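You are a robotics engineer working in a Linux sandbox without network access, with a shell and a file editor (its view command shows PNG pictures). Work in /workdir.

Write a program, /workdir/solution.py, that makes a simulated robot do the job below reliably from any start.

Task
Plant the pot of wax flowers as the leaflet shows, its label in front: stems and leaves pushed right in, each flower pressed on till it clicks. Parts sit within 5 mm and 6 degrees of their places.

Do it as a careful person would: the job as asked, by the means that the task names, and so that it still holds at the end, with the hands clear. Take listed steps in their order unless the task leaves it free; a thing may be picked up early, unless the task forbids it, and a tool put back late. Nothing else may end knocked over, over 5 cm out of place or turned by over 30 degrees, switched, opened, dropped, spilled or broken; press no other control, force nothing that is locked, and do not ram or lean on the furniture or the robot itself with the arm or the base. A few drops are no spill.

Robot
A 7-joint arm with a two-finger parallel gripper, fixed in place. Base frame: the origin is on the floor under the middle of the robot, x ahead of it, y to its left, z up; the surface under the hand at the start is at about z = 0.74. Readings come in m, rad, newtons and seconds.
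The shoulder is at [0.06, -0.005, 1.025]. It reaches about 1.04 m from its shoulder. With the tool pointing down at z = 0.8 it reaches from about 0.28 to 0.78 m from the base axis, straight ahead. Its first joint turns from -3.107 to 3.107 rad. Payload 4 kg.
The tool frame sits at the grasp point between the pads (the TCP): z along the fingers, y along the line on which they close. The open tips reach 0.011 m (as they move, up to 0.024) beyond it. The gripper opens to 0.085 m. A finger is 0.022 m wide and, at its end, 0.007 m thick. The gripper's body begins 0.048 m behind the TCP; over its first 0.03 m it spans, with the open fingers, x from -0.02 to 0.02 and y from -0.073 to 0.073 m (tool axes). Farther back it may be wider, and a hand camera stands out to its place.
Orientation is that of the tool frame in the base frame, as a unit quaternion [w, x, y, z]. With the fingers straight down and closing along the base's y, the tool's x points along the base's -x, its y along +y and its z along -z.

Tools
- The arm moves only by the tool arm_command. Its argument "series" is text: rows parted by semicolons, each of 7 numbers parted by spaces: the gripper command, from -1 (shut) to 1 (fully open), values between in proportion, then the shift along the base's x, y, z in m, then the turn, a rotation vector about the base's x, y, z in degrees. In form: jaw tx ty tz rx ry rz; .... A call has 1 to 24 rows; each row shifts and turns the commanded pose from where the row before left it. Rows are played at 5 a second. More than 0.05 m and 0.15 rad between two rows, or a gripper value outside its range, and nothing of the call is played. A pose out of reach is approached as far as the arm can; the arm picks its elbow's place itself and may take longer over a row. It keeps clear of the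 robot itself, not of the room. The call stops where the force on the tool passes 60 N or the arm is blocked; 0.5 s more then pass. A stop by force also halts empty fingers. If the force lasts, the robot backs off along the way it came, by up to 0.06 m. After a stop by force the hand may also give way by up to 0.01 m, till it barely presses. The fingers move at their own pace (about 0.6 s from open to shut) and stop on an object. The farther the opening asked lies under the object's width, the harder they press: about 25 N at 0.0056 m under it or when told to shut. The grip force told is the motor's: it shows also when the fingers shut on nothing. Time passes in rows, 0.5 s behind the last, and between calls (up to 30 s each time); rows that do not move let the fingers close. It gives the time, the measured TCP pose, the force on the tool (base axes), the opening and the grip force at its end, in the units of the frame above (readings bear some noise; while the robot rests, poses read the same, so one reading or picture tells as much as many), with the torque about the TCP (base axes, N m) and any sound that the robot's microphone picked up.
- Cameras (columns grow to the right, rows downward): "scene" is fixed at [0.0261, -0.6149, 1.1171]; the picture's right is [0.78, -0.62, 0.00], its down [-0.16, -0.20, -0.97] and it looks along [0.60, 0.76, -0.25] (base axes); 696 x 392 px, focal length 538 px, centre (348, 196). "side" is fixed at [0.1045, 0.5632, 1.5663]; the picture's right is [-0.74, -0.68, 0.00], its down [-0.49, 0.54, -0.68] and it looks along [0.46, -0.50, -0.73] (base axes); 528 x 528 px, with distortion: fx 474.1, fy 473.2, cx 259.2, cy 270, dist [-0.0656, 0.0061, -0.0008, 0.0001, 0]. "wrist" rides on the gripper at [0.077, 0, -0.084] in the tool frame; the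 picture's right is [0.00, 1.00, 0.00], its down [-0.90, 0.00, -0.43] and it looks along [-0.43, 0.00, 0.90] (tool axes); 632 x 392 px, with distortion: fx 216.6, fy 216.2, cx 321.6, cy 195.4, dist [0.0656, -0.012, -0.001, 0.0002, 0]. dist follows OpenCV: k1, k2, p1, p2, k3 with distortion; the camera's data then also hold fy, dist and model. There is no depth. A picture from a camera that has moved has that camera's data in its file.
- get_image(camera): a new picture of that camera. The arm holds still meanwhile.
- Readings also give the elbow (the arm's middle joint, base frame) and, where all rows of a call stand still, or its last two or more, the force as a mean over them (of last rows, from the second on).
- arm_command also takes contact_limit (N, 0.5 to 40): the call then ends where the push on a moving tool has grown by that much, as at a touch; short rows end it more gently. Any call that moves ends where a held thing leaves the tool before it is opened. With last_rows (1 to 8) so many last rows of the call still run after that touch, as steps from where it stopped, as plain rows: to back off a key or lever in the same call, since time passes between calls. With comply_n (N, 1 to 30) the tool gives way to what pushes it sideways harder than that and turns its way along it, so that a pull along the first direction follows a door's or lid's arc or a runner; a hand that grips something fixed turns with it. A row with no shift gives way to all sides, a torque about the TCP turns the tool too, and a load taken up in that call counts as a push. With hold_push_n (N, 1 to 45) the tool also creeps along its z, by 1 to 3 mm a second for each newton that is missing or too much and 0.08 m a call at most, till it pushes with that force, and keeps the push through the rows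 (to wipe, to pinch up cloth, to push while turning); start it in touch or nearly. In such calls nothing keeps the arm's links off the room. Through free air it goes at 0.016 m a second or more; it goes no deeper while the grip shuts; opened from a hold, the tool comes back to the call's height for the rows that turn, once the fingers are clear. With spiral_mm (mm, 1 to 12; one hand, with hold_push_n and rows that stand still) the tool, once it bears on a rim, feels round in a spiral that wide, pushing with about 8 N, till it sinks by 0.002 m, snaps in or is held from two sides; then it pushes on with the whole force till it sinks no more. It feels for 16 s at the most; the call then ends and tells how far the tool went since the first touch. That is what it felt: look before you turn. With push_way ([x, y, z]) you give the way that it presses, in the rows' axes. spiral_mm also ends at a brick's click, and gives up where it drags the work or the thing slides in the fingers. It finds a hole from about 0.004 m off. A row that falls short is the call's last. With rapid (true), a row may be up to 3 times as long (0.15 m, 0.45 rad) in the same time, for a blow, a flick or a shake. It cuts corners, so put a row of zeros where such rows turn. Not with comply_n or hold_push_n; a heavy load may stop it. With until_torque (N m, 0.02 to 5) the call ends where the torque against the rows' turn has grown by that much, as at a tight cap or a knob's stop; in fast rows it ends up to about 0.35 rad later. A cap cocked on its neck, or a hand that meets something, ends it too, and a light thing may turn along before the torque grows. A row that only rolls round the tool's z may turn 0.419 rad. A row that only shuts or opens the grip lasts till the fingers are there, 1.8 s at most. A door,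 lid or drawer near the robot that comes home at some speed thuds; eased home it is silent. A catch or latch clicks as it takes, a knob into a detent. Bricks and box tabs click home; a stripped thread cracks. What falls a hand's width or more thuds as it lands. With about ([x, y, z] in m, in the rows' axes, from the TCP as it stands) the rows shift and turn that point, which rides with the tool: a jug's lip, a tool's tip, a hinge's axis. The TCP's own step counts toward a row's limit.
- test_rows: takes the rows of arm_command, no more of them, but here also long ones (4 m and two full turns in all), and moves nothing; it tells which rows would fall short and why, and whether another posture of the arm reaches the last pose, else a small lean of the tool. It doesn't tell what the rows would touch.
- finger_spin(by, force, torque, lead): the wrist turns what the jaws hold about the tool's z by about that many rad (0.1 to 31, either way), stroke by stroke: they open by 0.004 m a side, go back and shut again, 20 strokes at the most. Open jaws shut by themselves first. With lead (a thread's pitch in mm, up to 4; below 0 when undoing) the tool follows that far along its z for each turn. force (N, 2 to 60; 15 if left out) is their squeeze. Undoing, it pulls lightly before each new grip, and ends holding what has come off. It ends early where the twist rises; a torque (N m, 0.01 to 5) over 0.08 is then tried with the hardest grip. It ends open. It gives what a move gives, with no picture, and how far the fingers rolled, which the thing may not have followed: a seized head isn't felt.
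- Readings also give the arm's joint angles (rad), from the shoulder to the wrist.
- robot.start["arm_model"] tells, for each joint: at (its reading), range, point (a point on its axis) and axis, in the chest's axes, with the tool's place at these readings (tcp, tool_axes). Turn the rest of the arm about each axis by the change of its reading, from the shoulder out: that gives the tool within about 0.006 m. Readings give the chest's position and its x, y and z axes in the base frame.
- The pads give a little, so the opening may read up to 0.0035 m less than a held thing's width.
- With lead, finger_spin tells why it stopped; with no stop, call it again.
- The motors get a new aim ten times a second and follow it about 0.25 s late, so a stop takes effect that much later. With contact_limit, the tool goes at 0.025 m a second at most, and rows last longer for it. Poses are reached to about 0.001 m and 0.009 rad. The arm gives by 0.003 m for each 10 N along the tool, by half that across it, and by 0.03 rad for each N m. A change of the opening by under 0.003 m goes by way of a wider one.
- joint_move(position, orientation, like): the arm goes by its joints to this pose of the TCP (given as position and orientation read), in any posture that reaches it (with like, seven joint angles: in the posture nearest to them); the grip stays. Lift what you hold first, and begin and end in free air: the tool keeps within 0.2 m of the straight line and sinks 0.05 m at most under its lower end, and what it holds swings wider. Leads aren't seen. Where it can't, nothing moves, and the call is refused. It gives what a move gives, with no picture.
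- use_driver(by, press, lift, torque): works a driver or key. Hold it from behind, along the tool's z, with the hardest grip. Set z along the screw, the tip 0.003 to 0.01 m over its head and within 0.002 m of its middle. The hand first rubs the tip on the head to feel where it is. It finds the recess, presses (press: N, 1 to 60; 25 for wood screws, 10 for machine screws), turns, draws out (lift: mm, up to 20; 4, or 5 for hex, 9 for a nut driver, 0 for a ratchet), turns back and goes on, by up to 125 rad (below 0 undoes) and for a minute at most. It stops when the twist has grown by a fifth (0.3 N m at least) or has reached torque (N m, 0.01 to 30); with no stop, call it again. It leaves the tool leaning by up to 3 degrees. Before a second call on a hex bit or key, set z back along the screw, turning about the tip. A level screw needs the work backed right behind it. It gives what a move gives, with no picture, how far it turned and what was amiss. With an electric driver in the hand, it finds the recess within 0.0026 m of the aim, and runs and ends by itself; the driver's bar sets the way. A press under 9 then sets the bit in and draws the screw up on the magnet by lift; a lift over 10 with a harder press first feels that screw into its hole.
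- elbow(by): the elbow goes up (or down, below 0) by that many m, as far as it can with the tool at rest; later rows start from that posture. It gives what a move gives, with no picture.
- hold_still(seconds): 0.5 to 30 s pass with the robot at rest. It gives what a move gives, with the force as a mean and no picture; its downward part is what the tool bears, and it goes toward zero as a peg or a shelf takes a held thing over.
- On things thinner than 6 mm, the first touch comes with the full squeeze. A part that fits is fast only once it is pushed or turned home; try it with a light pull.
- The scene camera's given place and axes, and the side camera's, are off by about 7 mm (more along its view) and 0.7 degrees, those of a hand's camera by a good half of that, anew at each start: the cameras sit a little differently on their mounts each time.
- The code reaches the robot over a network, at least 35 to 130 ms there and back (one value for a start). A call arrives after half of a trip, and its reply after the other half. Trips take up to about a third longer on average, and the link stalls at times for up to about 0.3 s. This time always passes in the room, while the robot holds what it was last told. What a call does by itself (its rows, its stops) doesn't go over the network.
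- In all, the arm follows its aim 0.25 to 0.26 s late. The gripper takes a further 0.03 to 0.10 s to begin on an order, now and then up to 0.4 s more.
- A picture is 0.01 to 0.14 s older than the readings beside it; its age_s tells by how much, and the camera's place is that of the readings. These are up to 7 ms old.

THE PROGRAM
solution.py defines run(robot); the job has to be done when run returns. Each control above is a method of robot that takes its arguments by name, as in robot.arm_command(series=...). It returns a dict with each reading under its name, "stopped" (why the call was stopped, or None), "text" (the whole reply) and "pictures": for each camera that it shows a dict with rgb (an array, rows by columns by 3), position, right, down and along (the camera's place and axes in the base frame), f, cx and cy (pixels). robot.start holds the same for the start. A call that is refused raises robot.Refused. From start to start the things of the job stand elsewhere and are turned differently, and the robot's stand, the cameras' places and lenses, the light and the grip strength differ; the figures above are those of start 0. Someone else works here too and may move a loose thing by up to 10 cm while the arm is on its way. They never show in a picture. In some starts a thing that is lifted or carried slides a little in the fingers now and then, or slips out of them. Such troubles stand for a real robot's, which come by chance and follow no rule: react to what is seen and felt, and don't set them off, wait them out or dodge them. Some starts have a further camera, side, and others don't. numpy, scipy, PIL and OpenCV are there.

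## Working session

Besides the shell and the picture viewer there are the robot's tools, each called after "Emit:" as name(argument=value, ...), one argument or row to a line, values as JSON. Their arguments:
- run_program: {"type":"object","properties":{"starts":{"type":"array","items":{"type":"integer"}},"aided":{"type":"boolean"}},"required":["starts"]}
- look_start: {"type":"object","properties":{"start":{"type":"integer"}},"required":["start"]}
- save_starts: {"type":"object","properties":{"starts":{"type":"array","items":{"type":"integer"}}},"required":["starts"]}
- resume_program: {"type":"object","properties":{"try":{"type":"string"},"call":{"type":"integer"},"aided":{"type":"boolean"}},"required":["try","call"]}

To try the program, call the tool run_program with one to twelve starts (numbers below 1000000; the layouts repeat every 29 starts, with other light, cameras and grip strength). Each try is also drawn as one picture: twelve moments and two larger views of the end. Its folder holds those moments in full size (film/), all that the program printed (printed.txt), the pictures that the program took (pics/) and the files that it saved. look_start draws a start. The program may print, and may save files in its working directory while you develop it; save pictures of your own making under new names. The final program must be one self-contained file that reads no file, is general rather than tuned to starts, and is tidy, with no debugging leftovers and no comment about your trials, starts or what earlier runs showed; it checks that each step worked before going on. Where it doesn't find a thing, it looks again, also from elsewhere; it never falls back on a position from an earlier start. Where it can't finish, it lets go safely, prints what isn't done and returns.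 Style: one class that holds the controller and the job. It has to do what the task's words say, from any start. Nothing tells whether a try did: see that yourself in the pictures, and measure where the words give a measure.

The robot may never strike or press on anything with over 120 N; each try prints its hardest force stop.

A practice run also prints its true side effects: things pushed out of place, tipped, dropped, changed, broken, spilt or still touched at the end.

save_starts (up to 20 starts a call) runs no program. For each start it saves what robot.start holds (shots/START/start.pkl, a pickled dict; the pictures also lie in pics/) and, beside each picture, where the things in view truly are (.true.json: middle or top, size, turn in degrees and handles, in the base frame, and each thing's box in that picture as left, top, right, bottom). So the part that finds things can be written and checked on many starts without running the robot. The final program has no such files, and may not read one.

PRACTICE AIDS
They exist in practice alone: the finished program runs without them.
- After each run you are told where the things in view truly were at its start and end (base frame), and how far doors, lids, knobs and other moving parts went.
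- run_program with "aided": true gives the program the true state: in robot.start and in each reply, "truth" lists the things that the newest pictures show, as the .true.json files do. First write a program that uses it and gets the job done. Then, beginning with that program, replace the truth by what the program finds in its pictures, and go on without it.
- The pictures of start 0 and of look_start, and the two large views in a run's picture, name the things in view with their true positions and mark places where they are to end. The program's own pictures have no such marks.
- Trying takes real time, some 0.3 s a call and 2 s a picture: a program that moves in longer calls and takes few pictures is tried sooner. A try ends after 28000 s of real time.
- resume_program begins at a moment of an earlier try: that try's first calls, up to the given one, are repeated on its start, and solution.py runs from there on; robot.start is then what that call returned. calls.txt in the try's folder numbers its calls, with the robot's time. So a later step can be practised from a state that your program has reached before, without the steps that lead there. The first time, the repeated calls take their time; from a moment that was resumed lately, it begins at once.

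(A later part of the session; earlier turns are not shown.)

```bash
cd /workdir; cat src/b_arm.py src/c_plan.py
```

```text
    # ------------------------------------------------------------------ the arm

    @property
    def tcp(self):
        return np.array(self.state["position"], float)

    @property
    def axes(self):
        return Rotation.from_quat(np.roll(self.state["orientation"], -1)).as_matrix()

    @property
    def joints(self):
        return np.array(self.state["joint angles"], float)

    def outward(self, point):
        """Bearing of a point from the arm's first joint."""
        return np.arctan2(point[1] - self.shoulder[1], point[0] - self.shoulder[0])

    def forward(self, joints):
        """Tool pose at these joint angles."""
        axes, place = np.eye(3), self.shoulder
        for roll, pitch, link in zip(joints[:6:2] * [1, -1, -1], joints[1::2], self.links):
            axes = axes @ turn(UP * roll) @ turn(ACROSS * pitch)
            place = place + axes[:, 2] * link
        return place, axes @ turn(UP * (np.pi - joints[6]))

    def inverse(self, place, axes, wrist):
        """Joint angles with the elbow up and the wrist bent to that side (+1, -1), or None."""
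        upper, fore, hand = self.links
        reach = place - axes[:, 2] * hand - self.shoulder
        bend = (reach @ reach - upper ** 2 - fore ** 2) / (2 * upper * fore)
        if abs(bend) > 0.97 or np.hypot(*reach[:2]) < 0.235:
            return None
        base, elbow = np.arctan2(reach[1], reach[0]), np.arccos(bend)
        shoulder = (np.arctan2(np.hypot(*reach[:2]), reach[2])
                    - np.arctan2(fore * np.sin(elbow), upper + fore * bend))
        rest = (turn(UP * base) @ turn(ACROSS * (shoulder + elbow))).T @ axes * [-1, -1, 1]
        joints = np.array([base, shoulder, 0.0, elbow,
                           -np.arctan2(wrist * rest[1, 2], wrist * rest[0, 2]),
                           wrist * np.arccos(np.clip(rest[2, 2], -1, 1)),
                           -np.arctan2(wrist * rest[2, 1], -wrist * rest[2, 0])])
        return joints if self.play(joints) > 0.05 else None

    def play(self, joints):
        """How far the nearest joint is from its limit."""
        return min((joints - self.limits[0]).min(), (self.limits[1] - joints).min())

    def take(self, reply):
        """Keeps a reply's readings and counts the clicks heard."""
        self.state = reply
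        self.clicks += any(line.startswith("heard") and ("snap" in line or "click" in line)
                           for line in reply["text"].splitlines())

    def command(self, rows, **options):
        """Plays rows of (shift, turn) at the present opening."""
        jaw = np.clip(self.opening / 0.0425 - 1, -1, 1)
        series = ";".join(" ".join(f"{v:.5f}" for v in (jaw, *row[:3], *row[3:] / DEG))
                          for row in np.asarray(rows, float))
        self.take(self.robot.arm_command(series=series, **options))

    def grip(self, opening):
        self.opening = opening
        self.command(np.zeros((1, 6)))

    def slide(self, place, axes=None, step=0.02, **options):
        """Moves the tool in a straight line; tells whether it went all the way."""
        twist = np.zeros(3) if axes is None else Rotation.from_matrix(axes @ self.axes.T).as_rotvec()
        shift = place - self.tcp
        count = int(max(np.linalg.norm(shift) / step, np.linalg.norm(twist) / 0.1)) + 1
        for done in range(0, count, 24):
            self.command([np.r_[shift, twist] / count] * min(24, count - done), **options)
            if self.state["stopped"]:
                return False
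        return True

    def settle(self, place, axes, within=0.002):
        """Slides to a pose in free air and corrects what error is left at the working end."""
        end = np.zeros(3) if self.held is None else self.held.foot
        for _ in range(3):
            self.slide(place, axes)
            error = np.linalg.norm(self.tcp - place + (self.axes - axes) @ end)
            if error < within:
                return
        if error > 0.004:
            raise Setback("the arm did not get to its place")

    def pose_arm(self, joints):
        """One move by the joints; tells whether the arm got there."""
        place, axes = self.forward(joints)
        self.take(self.robot.joint_move(position=place.tolist(), like=joints.tolist(),
                                        orientation=np.roll(Rotation.from_matrix(axes).as_quat(), 1).tolist()))
        return np.linalg.norm(self.tcp - place) < 0.02

    def swing(self, goal):
        """Moves by the joints, in legs short enough to stay near the checked path; backs off if it meets something."""
        legs = list(np.linspace(self.joints, goal, int(np.abs(goal - self.joints)[:6].max() / 0.8) + 2)[1:])
        while legs:
            before = self.joints
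            try:
                arrived = self.pose_arm(legs[0])
            except self.robot.Refused:
                if np.abs(legs[0] - before).max() < 0.05:
                    raise NoWay("a move was refused") from None
                legs.insert(0, (before + legs[0]) / 2)
                continue
            if self.held is not None:
                self.check_grip()
            if not arrived:
                if "held thing" not in (self.state["stopped"] or ""):
                    self.snags.append(self.joints)
                    self.pose_arm(before)
                raise NoWay("the arm was stopped on its way")
            legs.pop(0)

    def lifted(self, joints, height):
        """The posture with the tool that much higher, drawn in where it would be out of reach."""
        place, axes = self.forward(joints)
        for pull in (0.0, 0.03, 0.06, 0.1, 0.15, -0.05, -0.1) if height > 0 else ():
            higher = self.inverse(place + UP * height - level(self.outward(place)) * pull,
                                  axes, np.sign(joints[5]))
            if higher is not None and np.abs(higher - joints).max() < 1.5:
                return higher
        return joints

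    def travel(self, goal):
        """Goes to a posture, rising or folding the arm on the way as far as it takes to keep clear of everything."""
        things, ends, self.way_out = self.obstacles(), (self.joints, goal), UP

        def room(first, last):
            path = np.linspace(first, last, min(int(np.abs(last - first).max() / 0.04) + 2, 40))
            if any(np.abs(path[1:] - snag).max(1).min() < min(0.2, np.abs(first - snag).max()) for snag in self.snags):
                return -1.0
            return min(self.clearance(*self.forward(joints), self.opening, things, self.held) for joints in path)

        @cache
        def way_out(end, choice):
            """Postures that lead up from an end, and by how much they stay clearer than need be."""
            way = [ends[end], self.lifted(ends[end], (0.0, 0.06, 0.12, 0.2, 0.06, 0.2)[choice])]
            way += [np.r_[way[1][0], FOLDED, way[1][4:]]] * (choice > 3)
            return way, min(map(room, way, way[1:])) - 0.7 * min(room(way[0], way[0]), 0.03)

        best, route = -np.inf, None
        for first, last in sorted(product(range(6), repeat=2), key=sum):
            (up, leaving), (down, arriving) = way_out(0, first), way_out(1, last)
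            if min(leaving, arriving) > best:
                margin = min(leaving, arriving, room(up[-1], down[-1]) - 0.04)
                if margin > best:
                    best, route = margin, up[1:] + down[::-1]
            if best >= 0:
                break
        if best < -0.032:
            raise NoWay("no free way was found")
        for joints, previous in zip(route, [ends[0], *route]):
            if np.abs(joints - previous).max() > 0.005:
                self.swing(joints)
    # ------------------------------------------------------- shapes and clearance

    @staticmethod
    def finger_reach(opening):
        """How far the fingertips stand beyond the TCP."""
        return np.sqrt(0.0594 ** 2 - (opening / 2 - 0.005) ** 2) - 0.0354

    def hand_boxes(self, opening):
        """The hand as boxes in the tool frame: their low and their high corners."""
        tip, side = self.finger_reach(opening), opening / 2
        finger = [(0.011, side, side + 0.008, tip - 0.006, tip),
                  (0.011, side, side + 0.013, tip - 0.037, tip - 0.006),
                  (0.0135, side, side + 0.022, tip - 0.046, tip - 0.037),
                  (0.02, side - 0.002, side + 0.031, tip - 0.06, tip - 0.042),
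                  (0.02, side - 0.01, max(0.047, side + 0.031), -0.05, tip - 0.058),
                  (0.02, 0.0, 0.063 + 0.24 * side, -0.095, -0.05)]
        boxes = [(-x, x, *sorted((sign * inner, sign * outer)), low, high)
                 for x, inner, outer, low, high in finger for sign in (1, -1)]
        boxes += [(-0.055, 0.038, -0.038, 0.038, -0.14, -0.08), (0.03, 0.098, -0.022, 0.022, -0.118, -0.083),
                  (0.0, 0.08, -0.045, 0.045, -0.168, -0.138), (-0.046, 0.046, -0.046, 0.046, -0.36, -0.14)]
        return np.array(boxes)[:, ::2], np.array(boxes)[:, 1::2]

    def socket(self, name):
        """Mouth and axis of a socket."""
        bearing, distance, tilt = SOCKETS[name]
        out = level(self.pot_yaw + bearing)
        return self.pot + out * distance, out * np.sin(tilt) + UP * np.cos(tilt)

    def seat(self, kind, name):
        """Foot and axis of a part once it is home."""
        mouth, axis = self.socket(name)
        foot = mouth - axis * SOCKET_DEPTH
        if family(kind) == "head":
            foot = foot + axis * (LENGTH[stem_step(name)[0]] - PEG)
        return foot, axis

    @staticmethod
    def spheres(kind, foot, axis):
        """A part as spheres: rows of x, y, z and radius."""
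        length = LENGTH[kind]
        if family(kind) == "head":
            rings = [np.c_[circle(foot + axis * height, axis, radius, 12), np.full(12, 0.006)]
                     for height, radius in ((0.006, 0.006), (0.6 * length, 0.017), (length - 0.006, 0.015))]
            return np.vstack(rings)
        along = np.arange(0.003, length, 0.006)
        if kind == "leaf":
            radii = np.maximum(ROD, 0.016 * np.sqrt(np.clip(1 - ((along - BLADE_AT) / 0.025) ** 2, 0, 1)))
        else:
            radii = np.where(abs(along - GRIP_AT[kind]) < 0.008, COLLAR, ROD)
        return np.c_[foot + np.outer(along, axis), radii]

    def parts(self, *ignored):
        """The loose and the planted parts as spheres, but for the given loose parts or steps."""
        things = [self.spheres(part.kind, part.foot, part.axis) for part in self.loose
                  if not any(part is other for other in ignored)]
        planted = [self.spheres(step[0], *self.seat(*step)) for step in self.planted if step not in ignored]
        things += [part[part[:, 2] > self.pot[2]] for part in planted]
        return np.vstack(things + [np.empty((0, 4))])

    def obstacles(self, *ignored):
        """Everything on the table as spheres, but for the given loose parts or steps."""
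        things = [self.backdrop, self.holder, self.parts(*ignored)]
        if self.pot is not None:
            for depth, radius in ((0.004, 0.056), (0.018, 0.056), (0.035, 0.05), (0.055, 0.046),
                                  (0.004, 0.04), (0.004, 0.025), (0.004, 0.01)):
                things.append(np.c_[circle(self.pot - UP * depth, UP, radius, 40), np.full(40, 0.004)])
        return np.vstack(things)

    def clearance(self, place, axes, opening, things, held=None, tips=True):
        """Least distance of the hand, and of what it holds, from the things, the table and the walls.

        Without tips, the fingertips may touch the table.
        """
        low, high = self.hand_boxes(opening)
        load = np.empty((0, 4)) if held is None else self.spheres(held.kind, held.foot, held.axis)[::2]
        room = 0.06
        for normal, offset in [(UP, self.table), *self.walls]:
            way = normal @ axes
            extents = np.r_[np.minimum(low * way, high * way).sum(1)[0 if tips else 4:], load[:, :3] @ way - load[:, 3]]
            room = min(room, place @ normal + extents.min() - offset)
        points = (things[:, :3] - place) @ axes
        near = (np.abs(points - [0.02, 0, -0.1]) < [0.2, 0.14, 0.32]).all(1)
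        points, radii = points[near], things[near, 3]
        gaps = np.maximum(np.maximum(low[:, None] - points, points - high[:, None]), 0)
        room = (np.sqrt((gaps ** 2).sum(2).min(0)) - radii).min(initial=room)
        return (cdist(points, load[:, :3]) - load[:, 3] - radii[:, None]).min(initial=room)

    @staticmethod
    def sight(eye, target, things):
        """Least distance of the things from a line of sight."""
        way = target - eye
        share = np.clip((things[:, :3] - eye) @ way / (way @ way), 0, 1 - 0.012 / np.linalg.norm(way))
        return (np.linalg.norm(eye + np.outer(share, way) - things[:, :3], axis=1) - things[:, 3]).min(initial=1.0)

    # ------------------------------------------------------------------ planning

    @staticmethod
    def tool_pose(hold, foot, axis, across):
        """Tool pose that gives a held part this foot and axis, the fingers closing along across."""
        axes = frame(axis, across) @ frame(hold.axis, ACROSS).T
        return foot - axes @ hold.foot, axes

    def holding(self, part, lean, across, at):
        """The hold at that distance from the foot, as deep in the fingers as the table allows.

        The part's foot leans toward the camera by lean.
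        """
        axis = -np.array([np.sin(lean), 0.0, np.cos(lean)])
        hold = SimpleNamespace(kind=part.kind, foot=UP * 0.011 - axis * at, axis=axis, at=at)
        place, axes = self.tool_pose(hold, part.foot, part.axis, across)
        tips = place[2] + axes[2, 2] * self.finger_reach(WIDTH[family(part.kind)]) - 0.011 * abs(axes[2, 0])
        hold.foot += axes[2] * min(0.0, tips - self.table)
        return hold

    def approaches(self, hold, foot, axis, sides, way, stations, things, target, shade=None):
        """Rates the straight approaches to a pose, one for each closing direction in sides.

        Stations are pairs of distance back along way and opening; from the last
        one the camera has to see the target.
        """
        things = things[np.linalg.norm(things[:, :3] - foot, axis=1) < 0.45]
        found = []
        for across in sides:
            place, axes = self.tool_pose(hold, foot, axis, across)
            if axes[2, 2] > 0.1:
                continue
            for wrist in (1, -1):
                postures = [self.inverse(place + way * back, axes, wrist) for back, _ in stations]
                if any(joints is None for joints in postures) or np.ptp(postures, axis=0).max() > 1.2:
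                    continue
                room = min(self.clearance(place + way * back, axes, opening, things, tips=False)
                           for back, opening in stations)
                if room < 0.001:
                    break
                view = self.sight(place + way * stations[-1][0] + axes @ CAMERA_AT, target, things)
                cost = (4 * max(0, 1 - room / 0.02) ** 2 + 3 * np.clip(1 - view / 0.012, 0, 1)
                        + max(4 * max(0, 0.3 - self.play(q)) + 4 * max(0, 0.4 - abs(q[5]))
                              + 3 * max(0, 0.6 - q[3]) for q in postures))
                found.append(SimpleNamespace(cost=cost, room=room, joints=postures[-1], across=across,
                                             hold=hold, back=stations[-1][0], opening=stations[0][1]))
        return found

    @staticmethod
    def sides(axis, lean):
        """The closing directions to try on a part that stands or lies with this axis."""
        if abs(axis[2]) > 0.9:
            return circle(np.zeros(3), axis, 1.0, 36)
        return [unit(np.cross(UP, axis)) * (1 if lean >= 0 else -1)]

    def reaches(self, hold, foot, axis, things, opening=None):
        """Ways to come down on a loose part in this pose, or to set it down so."""
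        stations = [(back, opening or TAKING[family(hold.kind)]) for back in (0.003, 0.025, 0.05, 0.075)]
        return self.approaches(hold, foot, axis, self.sides(axis, -hold.axis[0]), UP, stations, things,
                               foot + axis * hold.at)

    @staticmethod
    def skewed(part, at, skew):
        """A lying part as it is once fingers that close askew on it have turned it."""
        axis = turn(UP * skew) @ part.axis
        return loose_part(part.kind, part.foot + (part.axis - axis) * at, axis)

    def picks(self, part, things, lean, at, skew=0.0):
        """Ways to take a loose part at that distance from its foot."""
        part = self.skewed(part, at, skew)
        hold = self.holding(part, lean, self.sides(part.axis, lean)[0], at)
        opening = TAKING[family(part.kind)] + 0.022 * abs(skew) + 0.028 * (part.kind == "leaf" and at > 0.07)
        ways = self.reaches(hold, part.foot, part.axis, things, opening)
        for way in ways:
            way.skew = skew
        return ways

    def fittings(self, hold, name):
        """Ways to bring a held part to its seat."""
        foot, axis = self.seat(hold.kind, name)
        if family(hold.kind) == "head":
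            backs, things, target = (0.0, 0.015, 0.03, 0.055), self.obstacles(stem_step(name)), foot
        else:
            backs = (LEAF_SHORT if hold.kind == "leaf" else 0.0, 0.03, 0.045, 0.075)
            things, target = self.obstacles(), self.socket(name)[0] + axis * 0.003
        return self.approaches(hold, foot, axis, circle(np.zeros(3), axis, 1.0, 36), axis,
                               [(back, LEAVING[family(hold.kind)]) for back in backs], things, target)

    def effort(self, goal, start=None):
        """Cost of going to a posture from another, or from the present one."""
        start = self.joints if start is None else start
        return 0.25 * np.abs(goal - start).max() + 0.5 * (goal[5] * start[5] < 0)

    def easiest(self, ways):
        if not ways:
            raise Setback("there is no room for the hand")
        return min(ways, key=lambda way: way.cost + self.effort(way.joints))

    def pairs(self, picks, sequels):
        """Each pick with the cost of it and of its best sequel."""
        return [(pick.cost + self.effort(pick.joints)
                 + min(way.cost + self.effort(way.joints, pick.joints) for way in sequels), pick)
                for pick in picks if sequels]

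    def plan(self, part, name):
        """The best way to pick a part such that it can be fitted in the same hold, or None."""
        if not part.steady:
            return None
        leans, rated = (0, 10, 20, 30, 40) if part.axis[2] > 0.9 else (40, 45, 50), []
        for lean in leans:
            picks = self.picks(part, self.obstacles(part), lean * DEG, GRIP_AT[part.kind])
            if picks:
                rated += [(cost + 0.03 * (lean - leans[0]), pick)
                          for cost, pick in self.pairs(picks, self.fittings(picks[0].hold, name))]
        return min(rated, key=lambda pair: pair[0])[1] if rated else None

    def resting_places(self, part, name, near):
        """Poses on open table that bring a part closer to being fitted, the handiest first."""
        things = self.obstacles(part)
        spots = self.bare[cKDTree(things[:, :2]).query(self.bare[:, :2])[0] > 0.04 + LENGTH[part.kind] / 3]
        spots = spots[np.linalg.norm(spots[:, :2] - self.pot[:2], axis=1) > 0.17]
        awkward = np.abs(np.linalg.norm(spots[:, :2] - self.shoulder[:2], axis=1) - 0.55)
        spots = spots[np.argsort(np.linalg.norm(spots - near, axis=1) + 2 * awkward)]
        for spot, swing in product(spots[:150:6], (0, 45, -45, 90, -90)):
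            axis, height = -level(self.outward(spot) + swing * DEG), RESTING[family(part.kind)]
            if family(part.kind) == "head" and part.axis[2] > -0.5:
                axis, height = UP, LENGTH[part.kind] / 2
            rest = loose_part(part.kind, spot + UP * height - axis * LENGTH[part.kind] / 2, axis,
                              steady=family(part.kind) != "head" or axis[2] > 0.9)
            if not rest.steady or self.plan(rest, name):
                yield rest

    def plan_detour(self, part, name):
        """A pick for a part that cannot be fitted from where it lies, and where to set it down; or None."""
        things, usual, picks = self.obstacles(part), GRIP_AT[part.kind], []
        rod = family(part.kind) != "head"
        places = [usual * share for share in (1, 0.7, 0.45, 0.2)] + [BLADE_AT] * (part.kind == "leaf")
        for at, skew in product(places, np.arange(-2, 3) * 20 * DEG) if rod else [(usual, 0.0)]:
            turned = self.skewed(part, at, skew)
            load = self.spheres(part.kind, turned.foot, turned.axis)
            if skew and (cKDTree(things[:, :3]).query(load[:, :3])[0] - load[:, 3]).min() < 0.008:
                continue
            for lean in range(-150, 151, 15):
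                for way in self.picks(part, things, lean * DEG, at, skew):
                    way.cost += rod * 0.005 * abs(abs(lean) - 90) + 15 * abs(at - usual) + 1.5 * abs(skew)
                    picks.append(way)
        picks = sorted(picks, key=lambda way: way.cost)[:40]
        for rest in self.resting_places(part, name, part.foot) if picks else ():
            rated = [pair for pick in picks
                     for pair in self.pairs([pick], self.reaches(pick.hold, rest.foot, rest.axis, things))]
            if rated:
                return min(rated, key=lambda pair: pair[0])[1], rest
        return None

    def camera_pose(self, target, distance, heading, pitch):
        """Tool pose in which the camera looks at a target, along a heading and down by pitch."""
        along = level(heading) * np.cos(pitch) - UP * np.sin(pitch)
        axes = frame(along, level(heading + np.pi / 2)) @ turn(ACROSS * CAMERA_PITCH)
        return target - along * distance - axes @ CAMERA_AT, axes

    def viewpoint(self, target, distance, heading, pitch):
        """Goes where the camera has about this view; tells whether such a place was free."""
        things = self.obstacles()
        for farther, steeper in ((0, 0), (0.03, 0), (0, 12), (0.06, 0), (0.04, 12), (0.1, 10), (0, -12), (0.05, -20)):
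            place, axes = self.camera_pose(target, distance + farther, heading, pitch + steeper * DEG)
            postures = [q for q in (self.inverse(place, axes, 1), self.inverse(place, axes, -1)) if q is not None]
            if postures and self.clearance(place, axes, self.opening, things, self.held) > 0.03:
                with suppress(NoWay):
                    self.travel(min(postures, key=self.effort))
                    return True
        return False
```

```bash
cd /workdir; sed -n 1,400p src/d_see.py
```

```text
    # ------------------------------------------------------------------ pictures

    def look(self):
        """A new picture from the wrist camera, freed of distortion."""
        reply = self.robot.get_image(camera="wrist")
        self.take({**self.state, **reply})
        picture = reply["pictures"]["wrist"]
        lens = np.array([[picture["f"], 0, picture["cx"]],
                         [0, picture.get("fy", picture["f"]), picture["cy"]], [0, 0, 1]], float)
        size = picture["rgb"].shape[1::-1]
        source = cv2.initUndistortRectifyMap(lens, np.array(picture.get("dist", np.zeros(5)), float),
                                             None, lens, size, cv2.CV_32FC1)
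        rgb = cv2.remap(picture["rgb"].astype(np.float32), *source, cv2.INTER_CUBIC, borderMode=cv2.BORDER_REPLICATE)
        axes = frame(np.array(picture["along"], float), np.array(picture["down"], float))
        view = SimpleNamespace(rgb=np.maximum(rgb, 0), lens=lens, eye=np.array(picture["position"], float), axes=axes,
                               free=cv2.remap(np.ones(size[::-1], np.uint8), *source, cv2.INTER_NEAREST),
                               load=np.empty((0, 4)), maps={})
        if self.held is not None:
            view.load = self.spheres(self.held.kind, self.tcp + self.axes @ self.held.foot, self.axes @ self.held.axis)
        for low, high in list(zip(*self.hand_boxes(self.state["width"])))[:12]:
            self.blot(view, view.free, self.tcp + np.array(list(product(*zip(low, high)))) @ self.axes.T)
        return view

    def camera(self, view, mount=None):
        """Place and axes of the camera, corrected for how it sits on its mount."""
        mount = self.mount if mount is None else mount
        return view.eye + view.axes @ mount[:3], view.axes @ turn(mount[3:6])

    def project(self, view, points, mount=None):
        eye, axes = self.camera(view, mount)
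        rays = (points - eye) @ (axes @ view.lens.T)
        return rays[..., :2] / np.maximum(rays[..., 2:], 0.002)

    def blot(self, view, mask, points, value=0):
        """Paints over the part of a mask in which a convex body appears."""
        cv2.fillConvexPoly(mask, cv2.convexHull(np.round(self.project(view, points)).astype(np.int32)), value)

    def flatten(self, view, picture, height):
        """A picture laid onto the plan's grid at this height over the table."""
        eye, axes = self.camera(view)
        origin = np.r_[self.corner, self.table + height] - eye
        mapping = view.lens @ axes.T @ np.column_stack([[0, CELL, 0], [CELL, 0, 0], origin])
        return cv2.warpPerspective(picture, mapping, (CELLS, CELLS), flags=cv2.INTER_LINEAR | cv2.WARP_INVERSE_MAP)

    def shade(self, view, name):
        """How strongly each pixel shows a colour or a pattern."""
        if name not in view.maps:
            red, green, blue = cv2.split((view.rgb / self.white + 0.03).astype(np.float32))
            tint = np.log(red / green) + 1j * np.log(blue / green)
            light = np.log(red + green + blue)
            if name in TINTS:
                hue, strength = TINTS[name]
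                off = np.abs(np.angle(tint * np.exp(-1j * hue)))
                shade = (ramp(off, 24 * DEG, 12 * DEG) * ramp(np.abs(tint) / strength, 0.3, 0.65)
                         * ramp(np.abs(tint) / strength, 2.2, 1.7))
            elif name in ("white head", "print"):
                grain = blur(np.minimum(np.abs(light - blur(light, 2)), 0.12) * ramp(np.abs(tint), 0.2, 0.13), 2)
                shade = ramp(grain, 0.012, 0.035) * ramp(blur(np.clip(tint.imag, -0.05, 0.1), 2), -0.01, 0.02)
            elif name == "sprig":
                shade = ramp((green - np.maximum(red, blue)) / (0.25 * green + 0.08), 0.1, 0.35)
                shade = cv2.morphologyEx(shade, cv2.MORPH_TOPHAT, np.ones((35, 35)))
            else:
                shade = {"green": (green - np.maximum(red, blue)) / 0.17,
                         "rim": (red - (green + blue) / 2) / 0.3, "light": light / 0.4,
                         "soil": ramp(light, 0.5, 0.2) * ramp(tint.real, 0.05, 0.15),
                         "coloured": ramp(np.abs(tint), 0.1, 0.2), "bare": ramp(np.abs(tint), 0.075, 0.055),
                         "table": ramp(np.abs(tint) - 0.6 * np.maximum(light - 1.13, 0), 0.075, 0.055)}[name]
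            view.maps[name] = shade.astype(np.float32)
        return view.maps[name]

    def consensus(self, views, pictures, height, quorum=1.5):
        """The mean of the views' pictures on the grid at this height; less where few views see it."""
        total, count = sum(self.flatten(view, cv2.merge([picture * view.free, view.free.astype(np.float32)]), height)
                           for view, picture in zip(views, pictures)).transpose(2, 0, 1)
        return total / np.maximum(count, quorum)

    def plan_of(self, views, name, height, quorum=1.5):
        return self.consensus(views, [self.shade(view, name) for view in views], height, quorum)

    def on_grid(self, cells, height):
        """The points that belong to these cells, at this height over the table."""
        cells = np.asarray(cells)
        return np.concatenate([self.corner + cells * CELL, np.full(cells.shape[:-1] + (1,), self.table + height)], -1)

    # ------------------------------------------------------------------ outlines

    @staticmethod
    def piece(shade, points, slack=0.0004, sign=1, facing=0):
        """A convex piece of a body that stands out in a shade; its edge is true to within slack.

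        With facing, only the edge toward (+1) or away from (-1) the camera shows.
        """
        return SimpleNamespace(shade=shade, points=np.vstack(points), slack=slack, sign=sign, facing=facing)

    def part_body(self, kind, foot, axis, across=None, hidden=0.0):
        """A part as convex pieces, less the length that is hidden at its foot."""
        def turned(*profile):
            return [circle(UP * along, UP, radius, 20) for along, radius in profile]

        length = LENGTH[kind]
        if family(kind) == "head":
            pieces = [self.piece("green", turned((0.0, BASE), (BASE_HEIGHT, BASE))),
                      self.piece(kind, turned(*PETAL_SHAPE[kind]), slack=0.002)]
        else:
            pieces = [self.piece("green", turned((hidden + 0.001, 0.0028), (length - 0.02, 0.0028)))]
        if kind == "leaf":
            blade = [circle(np.zeros(3), way, 1.0, 24) * BLADE_SIZE + UP * BLADE_AT for way in np.eye(3)]
            pieces.append(self.piece("green", blade, slack=0.0006))
        elif family(kind) == "stem":
            pieces += [self.piece("green", turned(*np.add(shape, (length, 0)))) for shape in (COLLAR_SHAPE, PEG_SHAPE)]
        if across is None:
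            across = UP if abs(axis[2]) < 0.9 else ACROSS
        return SimpleNamespace(pieces=pieces, place=foot, axes=frame(axis, across), solid=True)

    def pot_body(self, place, yaw, rings=True):
        """The edges of the pot's rim and of its sockets' rings."""
        pieces = [self.piece("rim", [circle(np.zeros(3), UP, RIM_OUTER, 90)], facing=-1),
                  self.piece("rim", [circle(np.zeros(3), UP, RIM_INNER, 90)], sign=-1, facing=1)]
        for bearing, distance, tilt in SOCKETS.values() if rings else ():
            axis = level(bearing) * np.sin(tilt) + UP * np.cos(tilt)
            pieces.append(self.piece("rim", [circle(level(bearing) * distance, axis, RING, 20)]))
        return SimpleNamespace(pieces=pieces, place=place, axes=turn(UP * yaw), solid=False)

    def outline(self, view, body):
        """For each piece, the visible stretch of the body's outline: points, pixels, outward normals."""
        eye = (self.camera(view)[0] - body.place) @ body.axes
        hulls = []
        for piece in body.pieces:
            pixels = self.project(view, body.place + piece.points @ body.axes.T)
            order = cv2.convexHull(pixels.astype(np.float32), returnPoints=False)[:, 0]
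            sides = pixels[np.roll(order, -1)] - pixels[order]
            lengths = np.linalg.norm(sides, axis=1) + 1e-9
            hulls.append((piece, piece.points[order], pixels[order], sides[:, ::-1] * [1, -1] / lengths[:, None],
                          lengths, np.linalg.norm(piece.points.mean(0) - eye)))
        for piece, corners, _, normals, lengths, distance in hulls:
            steps = np.arange(0, lengths.sum(), max(1.5, lengths.sum() / 160))
            side, share = np.divmod(np.interp(steps, np.r_[0, np.cumsum(lengths)], np.arange(len(lengths) + 1)), 1)
            side = side.astype(int)
            points = corners[side] + share[:, None] * (np.roll(corners, -1, 0) - corners)[side]
            pixels = self.project(view, body.place + points @ body.axes.T)
            shown = (sample(view.free, pixels) > 0.99) & (piece.facing * (points * (eye - points))[:, :2].sum(1) > -5e-4)
            for other, _, vertices, outward, _, other_distance in hulls if body.solid else ():
                if other is not piece and (other.shade == piece.shade or other_distance < distance):
                    shown &= (pixels @ outward.T - (vertices * outward).sum(1)).max(1) > 1
            if shown.any():
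                yield piece, points[shown], pixels[shown], normals[side[shown]], view.lens[0, 0] / distance

    def contrast(self, views, body, least=0.0):
        """Sums along a body's outline by how much the step in its shades (1 at most) exceeds least."""
        total = 0.0
        for view in views:
            for piece, _, pixels, normals, scale in self.outline(view, body):
                shade, span = self.shade(view, piece.shade), normals * (1 + piece.slack * scale)
                step = piece.sign * (sample(shade, pixels - span) - sample(shade, pixels + span))
                total += (np.tanh(2 * step) - least).sum()
        return total

    def edges(self, view, body, reach):
        """Seeks each outline point's edge within reach pixels: points, normals, edge pixels, precision."""
        for piece, points, pixels, normals, scale in self.outline(view, body):
            slack = 0.4 + piece.slack * scale
            offsets = np.arange(-reach - 2 * slack, reach + 2 * slack, 0.25)
            line, span = pixels[:, None] + offsets[:, None] * normals[:, None], normals[:, None] * (0.4 + slack / 2)
            shade = self.shade(view, piece.shade)
            steps = piece.sign * (sample(shade, line - span) - sample(shade, line + span))
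            best = (steps * (1 - 0.4 * (offsets / offsets[0]) ** 2)).argmax(1).clip(1, len(offsets) - 2)
            before, peak, after = (steps[np.arange(len(best)), best + k] for k in (-1, 0, 1))
            shift = offsets[best] + 0.125 * np.clip((after - before) / np.maximum(2 * peak - before - after, 1e-3), -4, 4)
            yield (points, normals, pixels + shift[:, None] * normals, np.full(len(best), slack),
                   ramp(peak, 0.05, 0.15) * (best > 1) * (best < len(offsets) - 2))

    def align(self, views, body, moves, reaches=REACHES):
        """Moves a body till its outline lies on the views' edges; gives the share of it that does.

        Each row of moves is a likely error: a shift, a turn and, optionally, a change of the mount.
        """
        moves = np.array([np.r_[move, np.zeros(12 - len(move))] for move in moves])
        start, values = (body.place, body.axes, self.mount), np.zeros(len(moves))

        def posed(amounts):
            change = amounts @ moves
            return start[0] + change[:3], turn(change[3:6]) @ start[1], start[2] + change[6:]

        def misses(amounts):
            place, axes, mount = posed(amounts)
            return np.concatenate([((self.project(view, place + points @ axes.T, mount) - pixels) * normals).sum(1) / slack
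                                   for view, (points, normals, pixels, slack, _) in found])

        for reach in reaches:
            found = [(view, list(self.edges(view, body, reach))) for view in views]
            found = [(view, [np.concatenate(column) for column in zip(*rows)]) for view, rows in found if rows]
            if not found:
                return 0.0
            sure = np.concatenate([columns[4] for _, columns in found])
            miss = misses(values)
            slopes = np.column_stack([misses(values + 0.01 * step) - miss for step in np.eye(len(values))]) / 0.01
            change = np.zeros(len(values))
            for width in np.geomspace(2 * reach, 0.8, 8):
                weighted = slopes.T * 0.25 * sure / (1 + ((miss + slopes @ change) / width) ** 2) ** 2
                change = -np.linalg.solve(weighted @ slopes + np.eye(len(values)), weighted @ miss + values)
            values = values + change
            body.place, body.axes, self.mount = posed(values)
        return (sure * (np.abs(misses(values)) < 1.5)).sum() / (len(sure) + 5)

    def support(self, views, body):
        """The share of a body's outline that lies on the views' edges."""
        return self.align(views, body, [np.zeros(3)], (1.5,))

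    def without(self, view, things):
        """A view in which these spheres are masked."""
        free = view.free.copy()
        eye, axes = self.camera(view)
        depths = (things[:, :3] - eye) @ axes[:, 2]
        for pixel, radius, depth in zip(self.project(view, things[:, :3]), things[:, 3], depths):
            if depth > 0.01:
                cv2.circle(free, np.round(pixel).astype(int).tolist(), int(2.5 + radius * view.lens[0, 0] / depth), 0, -1)
        return SimpleNamespace(**{**vars(view), "free": free})

    # ------------------------------------------------------------------- the pot

    def spot_pot(self, views):
        """Where a dark disc with a clay rim shows best on the grid, the leaflet's drawings aside; or None."""
        views = [self.without(view, self.backdrop) for view in views]
        soil, clay = (self.plan_of(views, name, POT_HEIGHT, quorum=1) for name in ("soil", "clay"))
        score = ((ring_mean(soil, 0, 0.05) - ring_mean(soil, 0.066, 0.08))
                 * (ring_mean(clay, 0.052, 0.06) - ring_mean(clay, 0.066, 0.08) / 2))
        self.debug("pot score", score.max(), np.where(np.hypot(*(np.mgrid[:CELLS, :CELLS] - np.reshape(summit(score), (2, 1, 1)))) > 25, score, 0).max())
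        return self.on_grid(summit(score), POT_HEIGHT) if score.max() > 0.1 else None

    def fit_pot(self, views):
        """Measures the pot, and with it the camera's mount; tells whether every view bears that out."""
        def match(yaw):
            self.pot_yaw = yaw
            bodies = [self.pot_body(self.pot, yaw), *map(self.planted_body, self.planted)]
            return sum(self.contrast(bare, body) for body in bodies)

        before, bare = (self.pot, self.pot_yaw, self.mount), [self.without(view, view.load) for view in views]
        moves = [*SHIFTS[:2] * 0.01, SHIFTS[2] * 0.001, *MOUNT_ERRORS * self.mount_doubt]
        rim = self.pot_body(self.pot, 0.0, rings=False)
        self.align(self.masked(views), rim, moves, (14, 8, 4, 2, 1))
        self.pot = rim.place
        self.pot_yaw = max(self.pot_yaw + np.arange(-90, 90, 2) * DEG, key=match)
        body, views = self.pot_body(self.pot, self.pot_yaw), self.masked(views)
        self.align(views, body, [*moves, TURNS[2] * 0.03], (2.5, 1.5, 1, 1))
        self.pot, self.pot_yaw = body.place, np.arctan2(body.axes[1, 0], body.axes[0, 0])
        supports = [self.support([view], body) for view in views]
        self.debug("pot fit", self.pot, self.pot_yaw / DEG, np.round(supports, 2), self.mount)
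        if min(supports) < 0.35:
            self.pot, self.pot_yaw, self.mount = before
        return min(supports) >= 0.35

    def label_score(self, views, place, yaw):
        """Above 0 if the label is on the side that this yaw takes for the front, below if opposite."""
        score = 0.0
        for view, side in product(views, (1, -1)):
            outward = np.array([side * level(yaw + bearing * DEG) for bearing in range(-105, -74, 6)] * 3)
            wall = place + outward * 0.049 - np.outer(np.repeat([0.038, 0.045, 0.052], 6), UP)
            rays, pixels = self.camera(view)[0] - wall, self.project(view, wall)
            shown = ((rays * outward).sum(1) > 0.65 * rays[:, 2]) & (sample(view.free, pixels) > 0.99)
            score += side * (shown * (0.5 - sample(self.shade(view, "coloured"), pixels))).mean()
        return score

    # ------------------------------------------------------- finding things on the table

    def orient(self, views, bearing):
        """Centres the grid on a bearing and takes the table's colour there as neutral."""
        middle = np.r_[self.shoulder[:2], self.table] + 0.5 * level(bearing)
        self.corner = middle[:2] - CELL * CELLS / 2
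        points = np.vstack([circle(middle, UP, radius, 150) for radius in (0.05, 0.1, 0.15, 0.2)])
        colours = np.vstack([np.column_stack([sample(layer, self.project(view, points))
                                              for layer in (*cv2.split(view.rgb), view.free)]) for view in views])
        colours = colours[colours[:, 3] > 0.99, :3] + 1
        self.white = np.median(colours[:, 1]) * np.median(colours / colours[:, 1:2], axis=0)
        for view in views:
            view.maps.clear()

    def rectangle(self, plan, depth, width, bearings, behind):
        """The rectangle that stands out best in a plan: its score, its bearing, the middle of its near side."""
        rows, columns, found = int(depth / CELL), int(width / CELL), []
        for bearing in bearings:
            mapping = cv2.getRotationMatrix2D((CELLS / 2, CELLS / 2), -bearing / DEG, 1)
            turned = cv2.warpAffine(plan, mapping, plan.shape)
            inside, whole = (cv2.boxFilter(turned, -1, (columns + 2 * rim, rows + rim + rim * behind),
                                           anchor=(columns // 2 + rim, rim), normalize=False) for rim in (0, 10))
            rim_area = (columns + 20) * (rows + 10 + 10 * behind) - rows * columns
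            score = inside / (rows * columns) - (whole - inside) / rim_area
            row, column = summit(score)
            cell = (cv2.invertAffineTransform(mapping) @ [column, row - 0.5, 1])[::-1]
            found.append((score.max(), bearing, self.on_grid(cell, 0)))
        return max(found, key=lambda candidate: candidate[0])

    def map_furniture(self, views):
        """Finds the leaflet, the holder and the boxes, and where the table is bare."""
        def sheet(corner, sides, counts):
            shares = np.mgrid[0:1:counts[0] * 1j, 0:1:counts[1] * 1j].reshape(2, -1).T
            return corner + shares @ np.array(sides)

        width, depth, height = LEAFLET
        score, bearing, front = self.rectangle(ramp(self.plan_of(views, "print", 0.008), 0.1, 0.5), 0.042, width,
                                               self.outward(self.pot) + np.arange(-40, 41, 2) * DEG, behind=False)
        self.debug("leaflet", score, bearing, front)
        side = level(bearing + np.pi / 2) * width
        walls = [(-way, -way @ front - far) for way, far in ((level(bearing), WALL_BEHIND), (unit(side), WALL_LEFT))]
        leaflet = sheet(front + 0.014 * level(bearing) - side / 2, [side, depth * level(bearing) + height * UP], (36, 28))

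        width, depth, height = HOLDER
        score = min(score, (found := self.rectangle(self.plan_of(views, "wood", height), depth, width,
                                                    np.arange(0, 180, 3) * DEG, behind=True))[0])
        self.debug("holder", *found)
        if score < 0.35:
            raise Setback("the leaflet and the stem holder were not both seen")
        side, back = level(found[1] + np.pi / 2) * (width - 0.01), level(found[1]) * (depth - 0.01)
        holder = sheet(found[2] + 0.005 * level(found[1]) - side / 2 + (height - 0.006) * UP, [side, back], (18, 10))

        self.walls = walls
        table, bare = (self.plan_of(views, name, 0, quorum=0.5) for name in ("table", "bare"))    # with and without glare
        cells = self.on_grid(np.moveaxis(np.mgrid[:CELLS, :CELLS], 0, -1), 0)
        behind, aside = (cells - front) @ level(bearing), np.abs((cells - front) @ level(bearing + np.pi / 2))
        boxes = (table < 0.45) & (aside > LEAFLET[0] / 2 + 0.02) & (np.abs(behind - 0.11) < 0.14)
        boxes = binary_fill_holes(cv2.morphologyEx(boxes.astype(np.uint8), cv2.MORPH_CLOSE, disc(0.01)))
        boxes = cv2.morphologyEx(boxes.astype(np.uint8), cv2.MORPH_OPEN, disc(0.028))
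        rims = cells[boxes > cv2.erode(boxes, disc(CELL))][::4]
        backdrop = np.vstack([leaflet, cells[::5, ::5][boxes[::5, ::5] > 0] + UP * (BOX_HEIGHT - 0.006)]
                             + [rims + UP * height for height in np.arange(BOX_HEIGHT - 0.006, 0, -0.015)])
        self.backdrop, self.holder = (np.c_[points, np.full(len(points), 0.006)]
                                      for points in (backdrop, np.vstack([holder, holder - 0.016 * UP])))
        reach = np.linalg.norm(cells[..., :2] - self.shoulder[:2], axis=2)
        taken = cv2.dilate(boxes | self.footprint(leaflet), disc(0.009))
        top = self.footprint(cells[largest_patch(cv2.erode((table > 0.7).astype(np.uint8), disc(0.02)))])
        self.field = (top > taken) & (behind < 0.1) & (reach > 0.2) & (reach < 0.98)
        bare = ((bare > 0.6) & self.field & (behind < 0)).astype(np.uint8)
        bare = cv2.erode(largest_patch(cv2.morphologyEx(bare, cv2.MORPH_OPEN, disc(0.012))).astype(np.uint8), disc(0.045))
        self.bare = cells[::5, ::5][bare[::5, ::5] > 0]

    def footprint(self, points):
        """The cells of the grid that lie under a convex body."""
        corners = ((points[:, :2] - self.corner) / CELL)[:, ::-1].astype(np.int32)
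        return cv2.fillConvexPoly(np.zeros((CELLS, CELLS), np.uint8), cv2.convexHull(corners), 1)

    def over_holder(self, point):
        return np.linalg.norm(self.holder[:, :2] - point[:2], axis=1).min() < 0.01

    def sunk(self, part):
        """How much of a loose part's length is inside the holder or the pot."""
        in_pot = np.linalg.norm(part.foot[:2] - self.pot[:2]) < 0.04
        if part.axis[2] < 0.85 or not (in_pot or self.over_holder(part.foot)):
            return 0.0
        return max(0.0, (self.table + (POT_HEIGHT if in_pot else HOLDER[2]) - part.foot[2]) / part.axis[2])

    def body_of(self, part):
        return self.part_body(part.kind, part.foot, part.axis, hidden=self.sunk(part))

    def pot_hull(self):
        return np.vstack([circle(self.pot - UP * depth, UP, radius, 24)
                          for depth, radius in ((0, 0.062), (0.016, 0.062), (POT_HEIGHT, 0.046))])

    def masked(self, views, *shown, pot=False):
        """The views with the known parts masked, but for the given loose parts or steps; with pot, that too."""
        things = self.parts(*shown)
        views = [self.without(view, np.vstack([things, view.load])) for view in views]
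        for view in views if pot else ():
            self.blot(view, view.free, self.pot_hull())
        return views

    def clear_of(self, views, part):
        """The views with all masked that could hide a loose part or be taken for it."""
        top = max(part.foot[2], part.foot[2] + part.axis[2] * LENGTH[part.kind])
        return self.masked(views, part, pot=top < self.pot[2] - 0.02)

    def refine(self, part, views, doubt=0.003, reaches=REACHES):
        """Fits a loose part to views; a steady one keeps to its rest. Gives the share of its outline seen."""
        body = self.body_of(part)
        middle = part.axis * LENGTH[part.kind] / 2
        turns = [body.axes[:, 0], body.axes[:, 1]]
        if not part.steady:
            shifts, amount = SHIFTS, 0.15 if family(part.kind) == "head" else 0.08
        elif family(part.kind) == "head":
            shifts, turns, amount = SHIFTS[:2], [], 0.0
        else:
            shifts, turns, amount = (SHIFTS[:2], turns, 0.015) if part.axis[2] > 0.9 else (SHIFTS[:2], [UP], 0.04)
        support = self.align(views, body, [*shifts * doubt, *(amount * pivot(middle, way) for way in turns)], reaches)
        part.foot, part.axis = body.place, body.axes[:, 2]
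        return support

    def come_to_rest(self, part):
        """Marks a part as steady if it stands or lies squarely, and puts it exactly so."""
        length, head = LENGTH[part.kind], family(part.kind) == "head"
        middle = part.foot + part.axis * length / 2
        floor = self.table + self.over_holder(part.foot) * (HOLDER[2] if head else HOLDER_FLOOR)
        if part.axis[2] > (0.9 if head else 0.98) and abs(middle[2] - length / 2 - floor) < 0.008:
            part.axis, part.steady = UP if head else part.axis, True
            part.foot = np.r_[(middle - part.axis * length / 2)[:2], floor]
        elif not head and abs(part.axis[2]) * length < 0.012 and middle[2] < self.table + 0.011:
            part.axis = unit(unit(part.axis * [1, 1, 0]) + UP * (part.kind != "leaf") * (COLLAR - ROD) / length)
            part.foot, part.steady = np.r_[middle[:2], self.table + 0.005] - part.axis * length / 2, True

    def turn_head(self, part, views):
        """Finds which way a head points, by trying it all round about the middle of its petals."""
        height = PETAL_SHAPE[part.kind][1][0]
```

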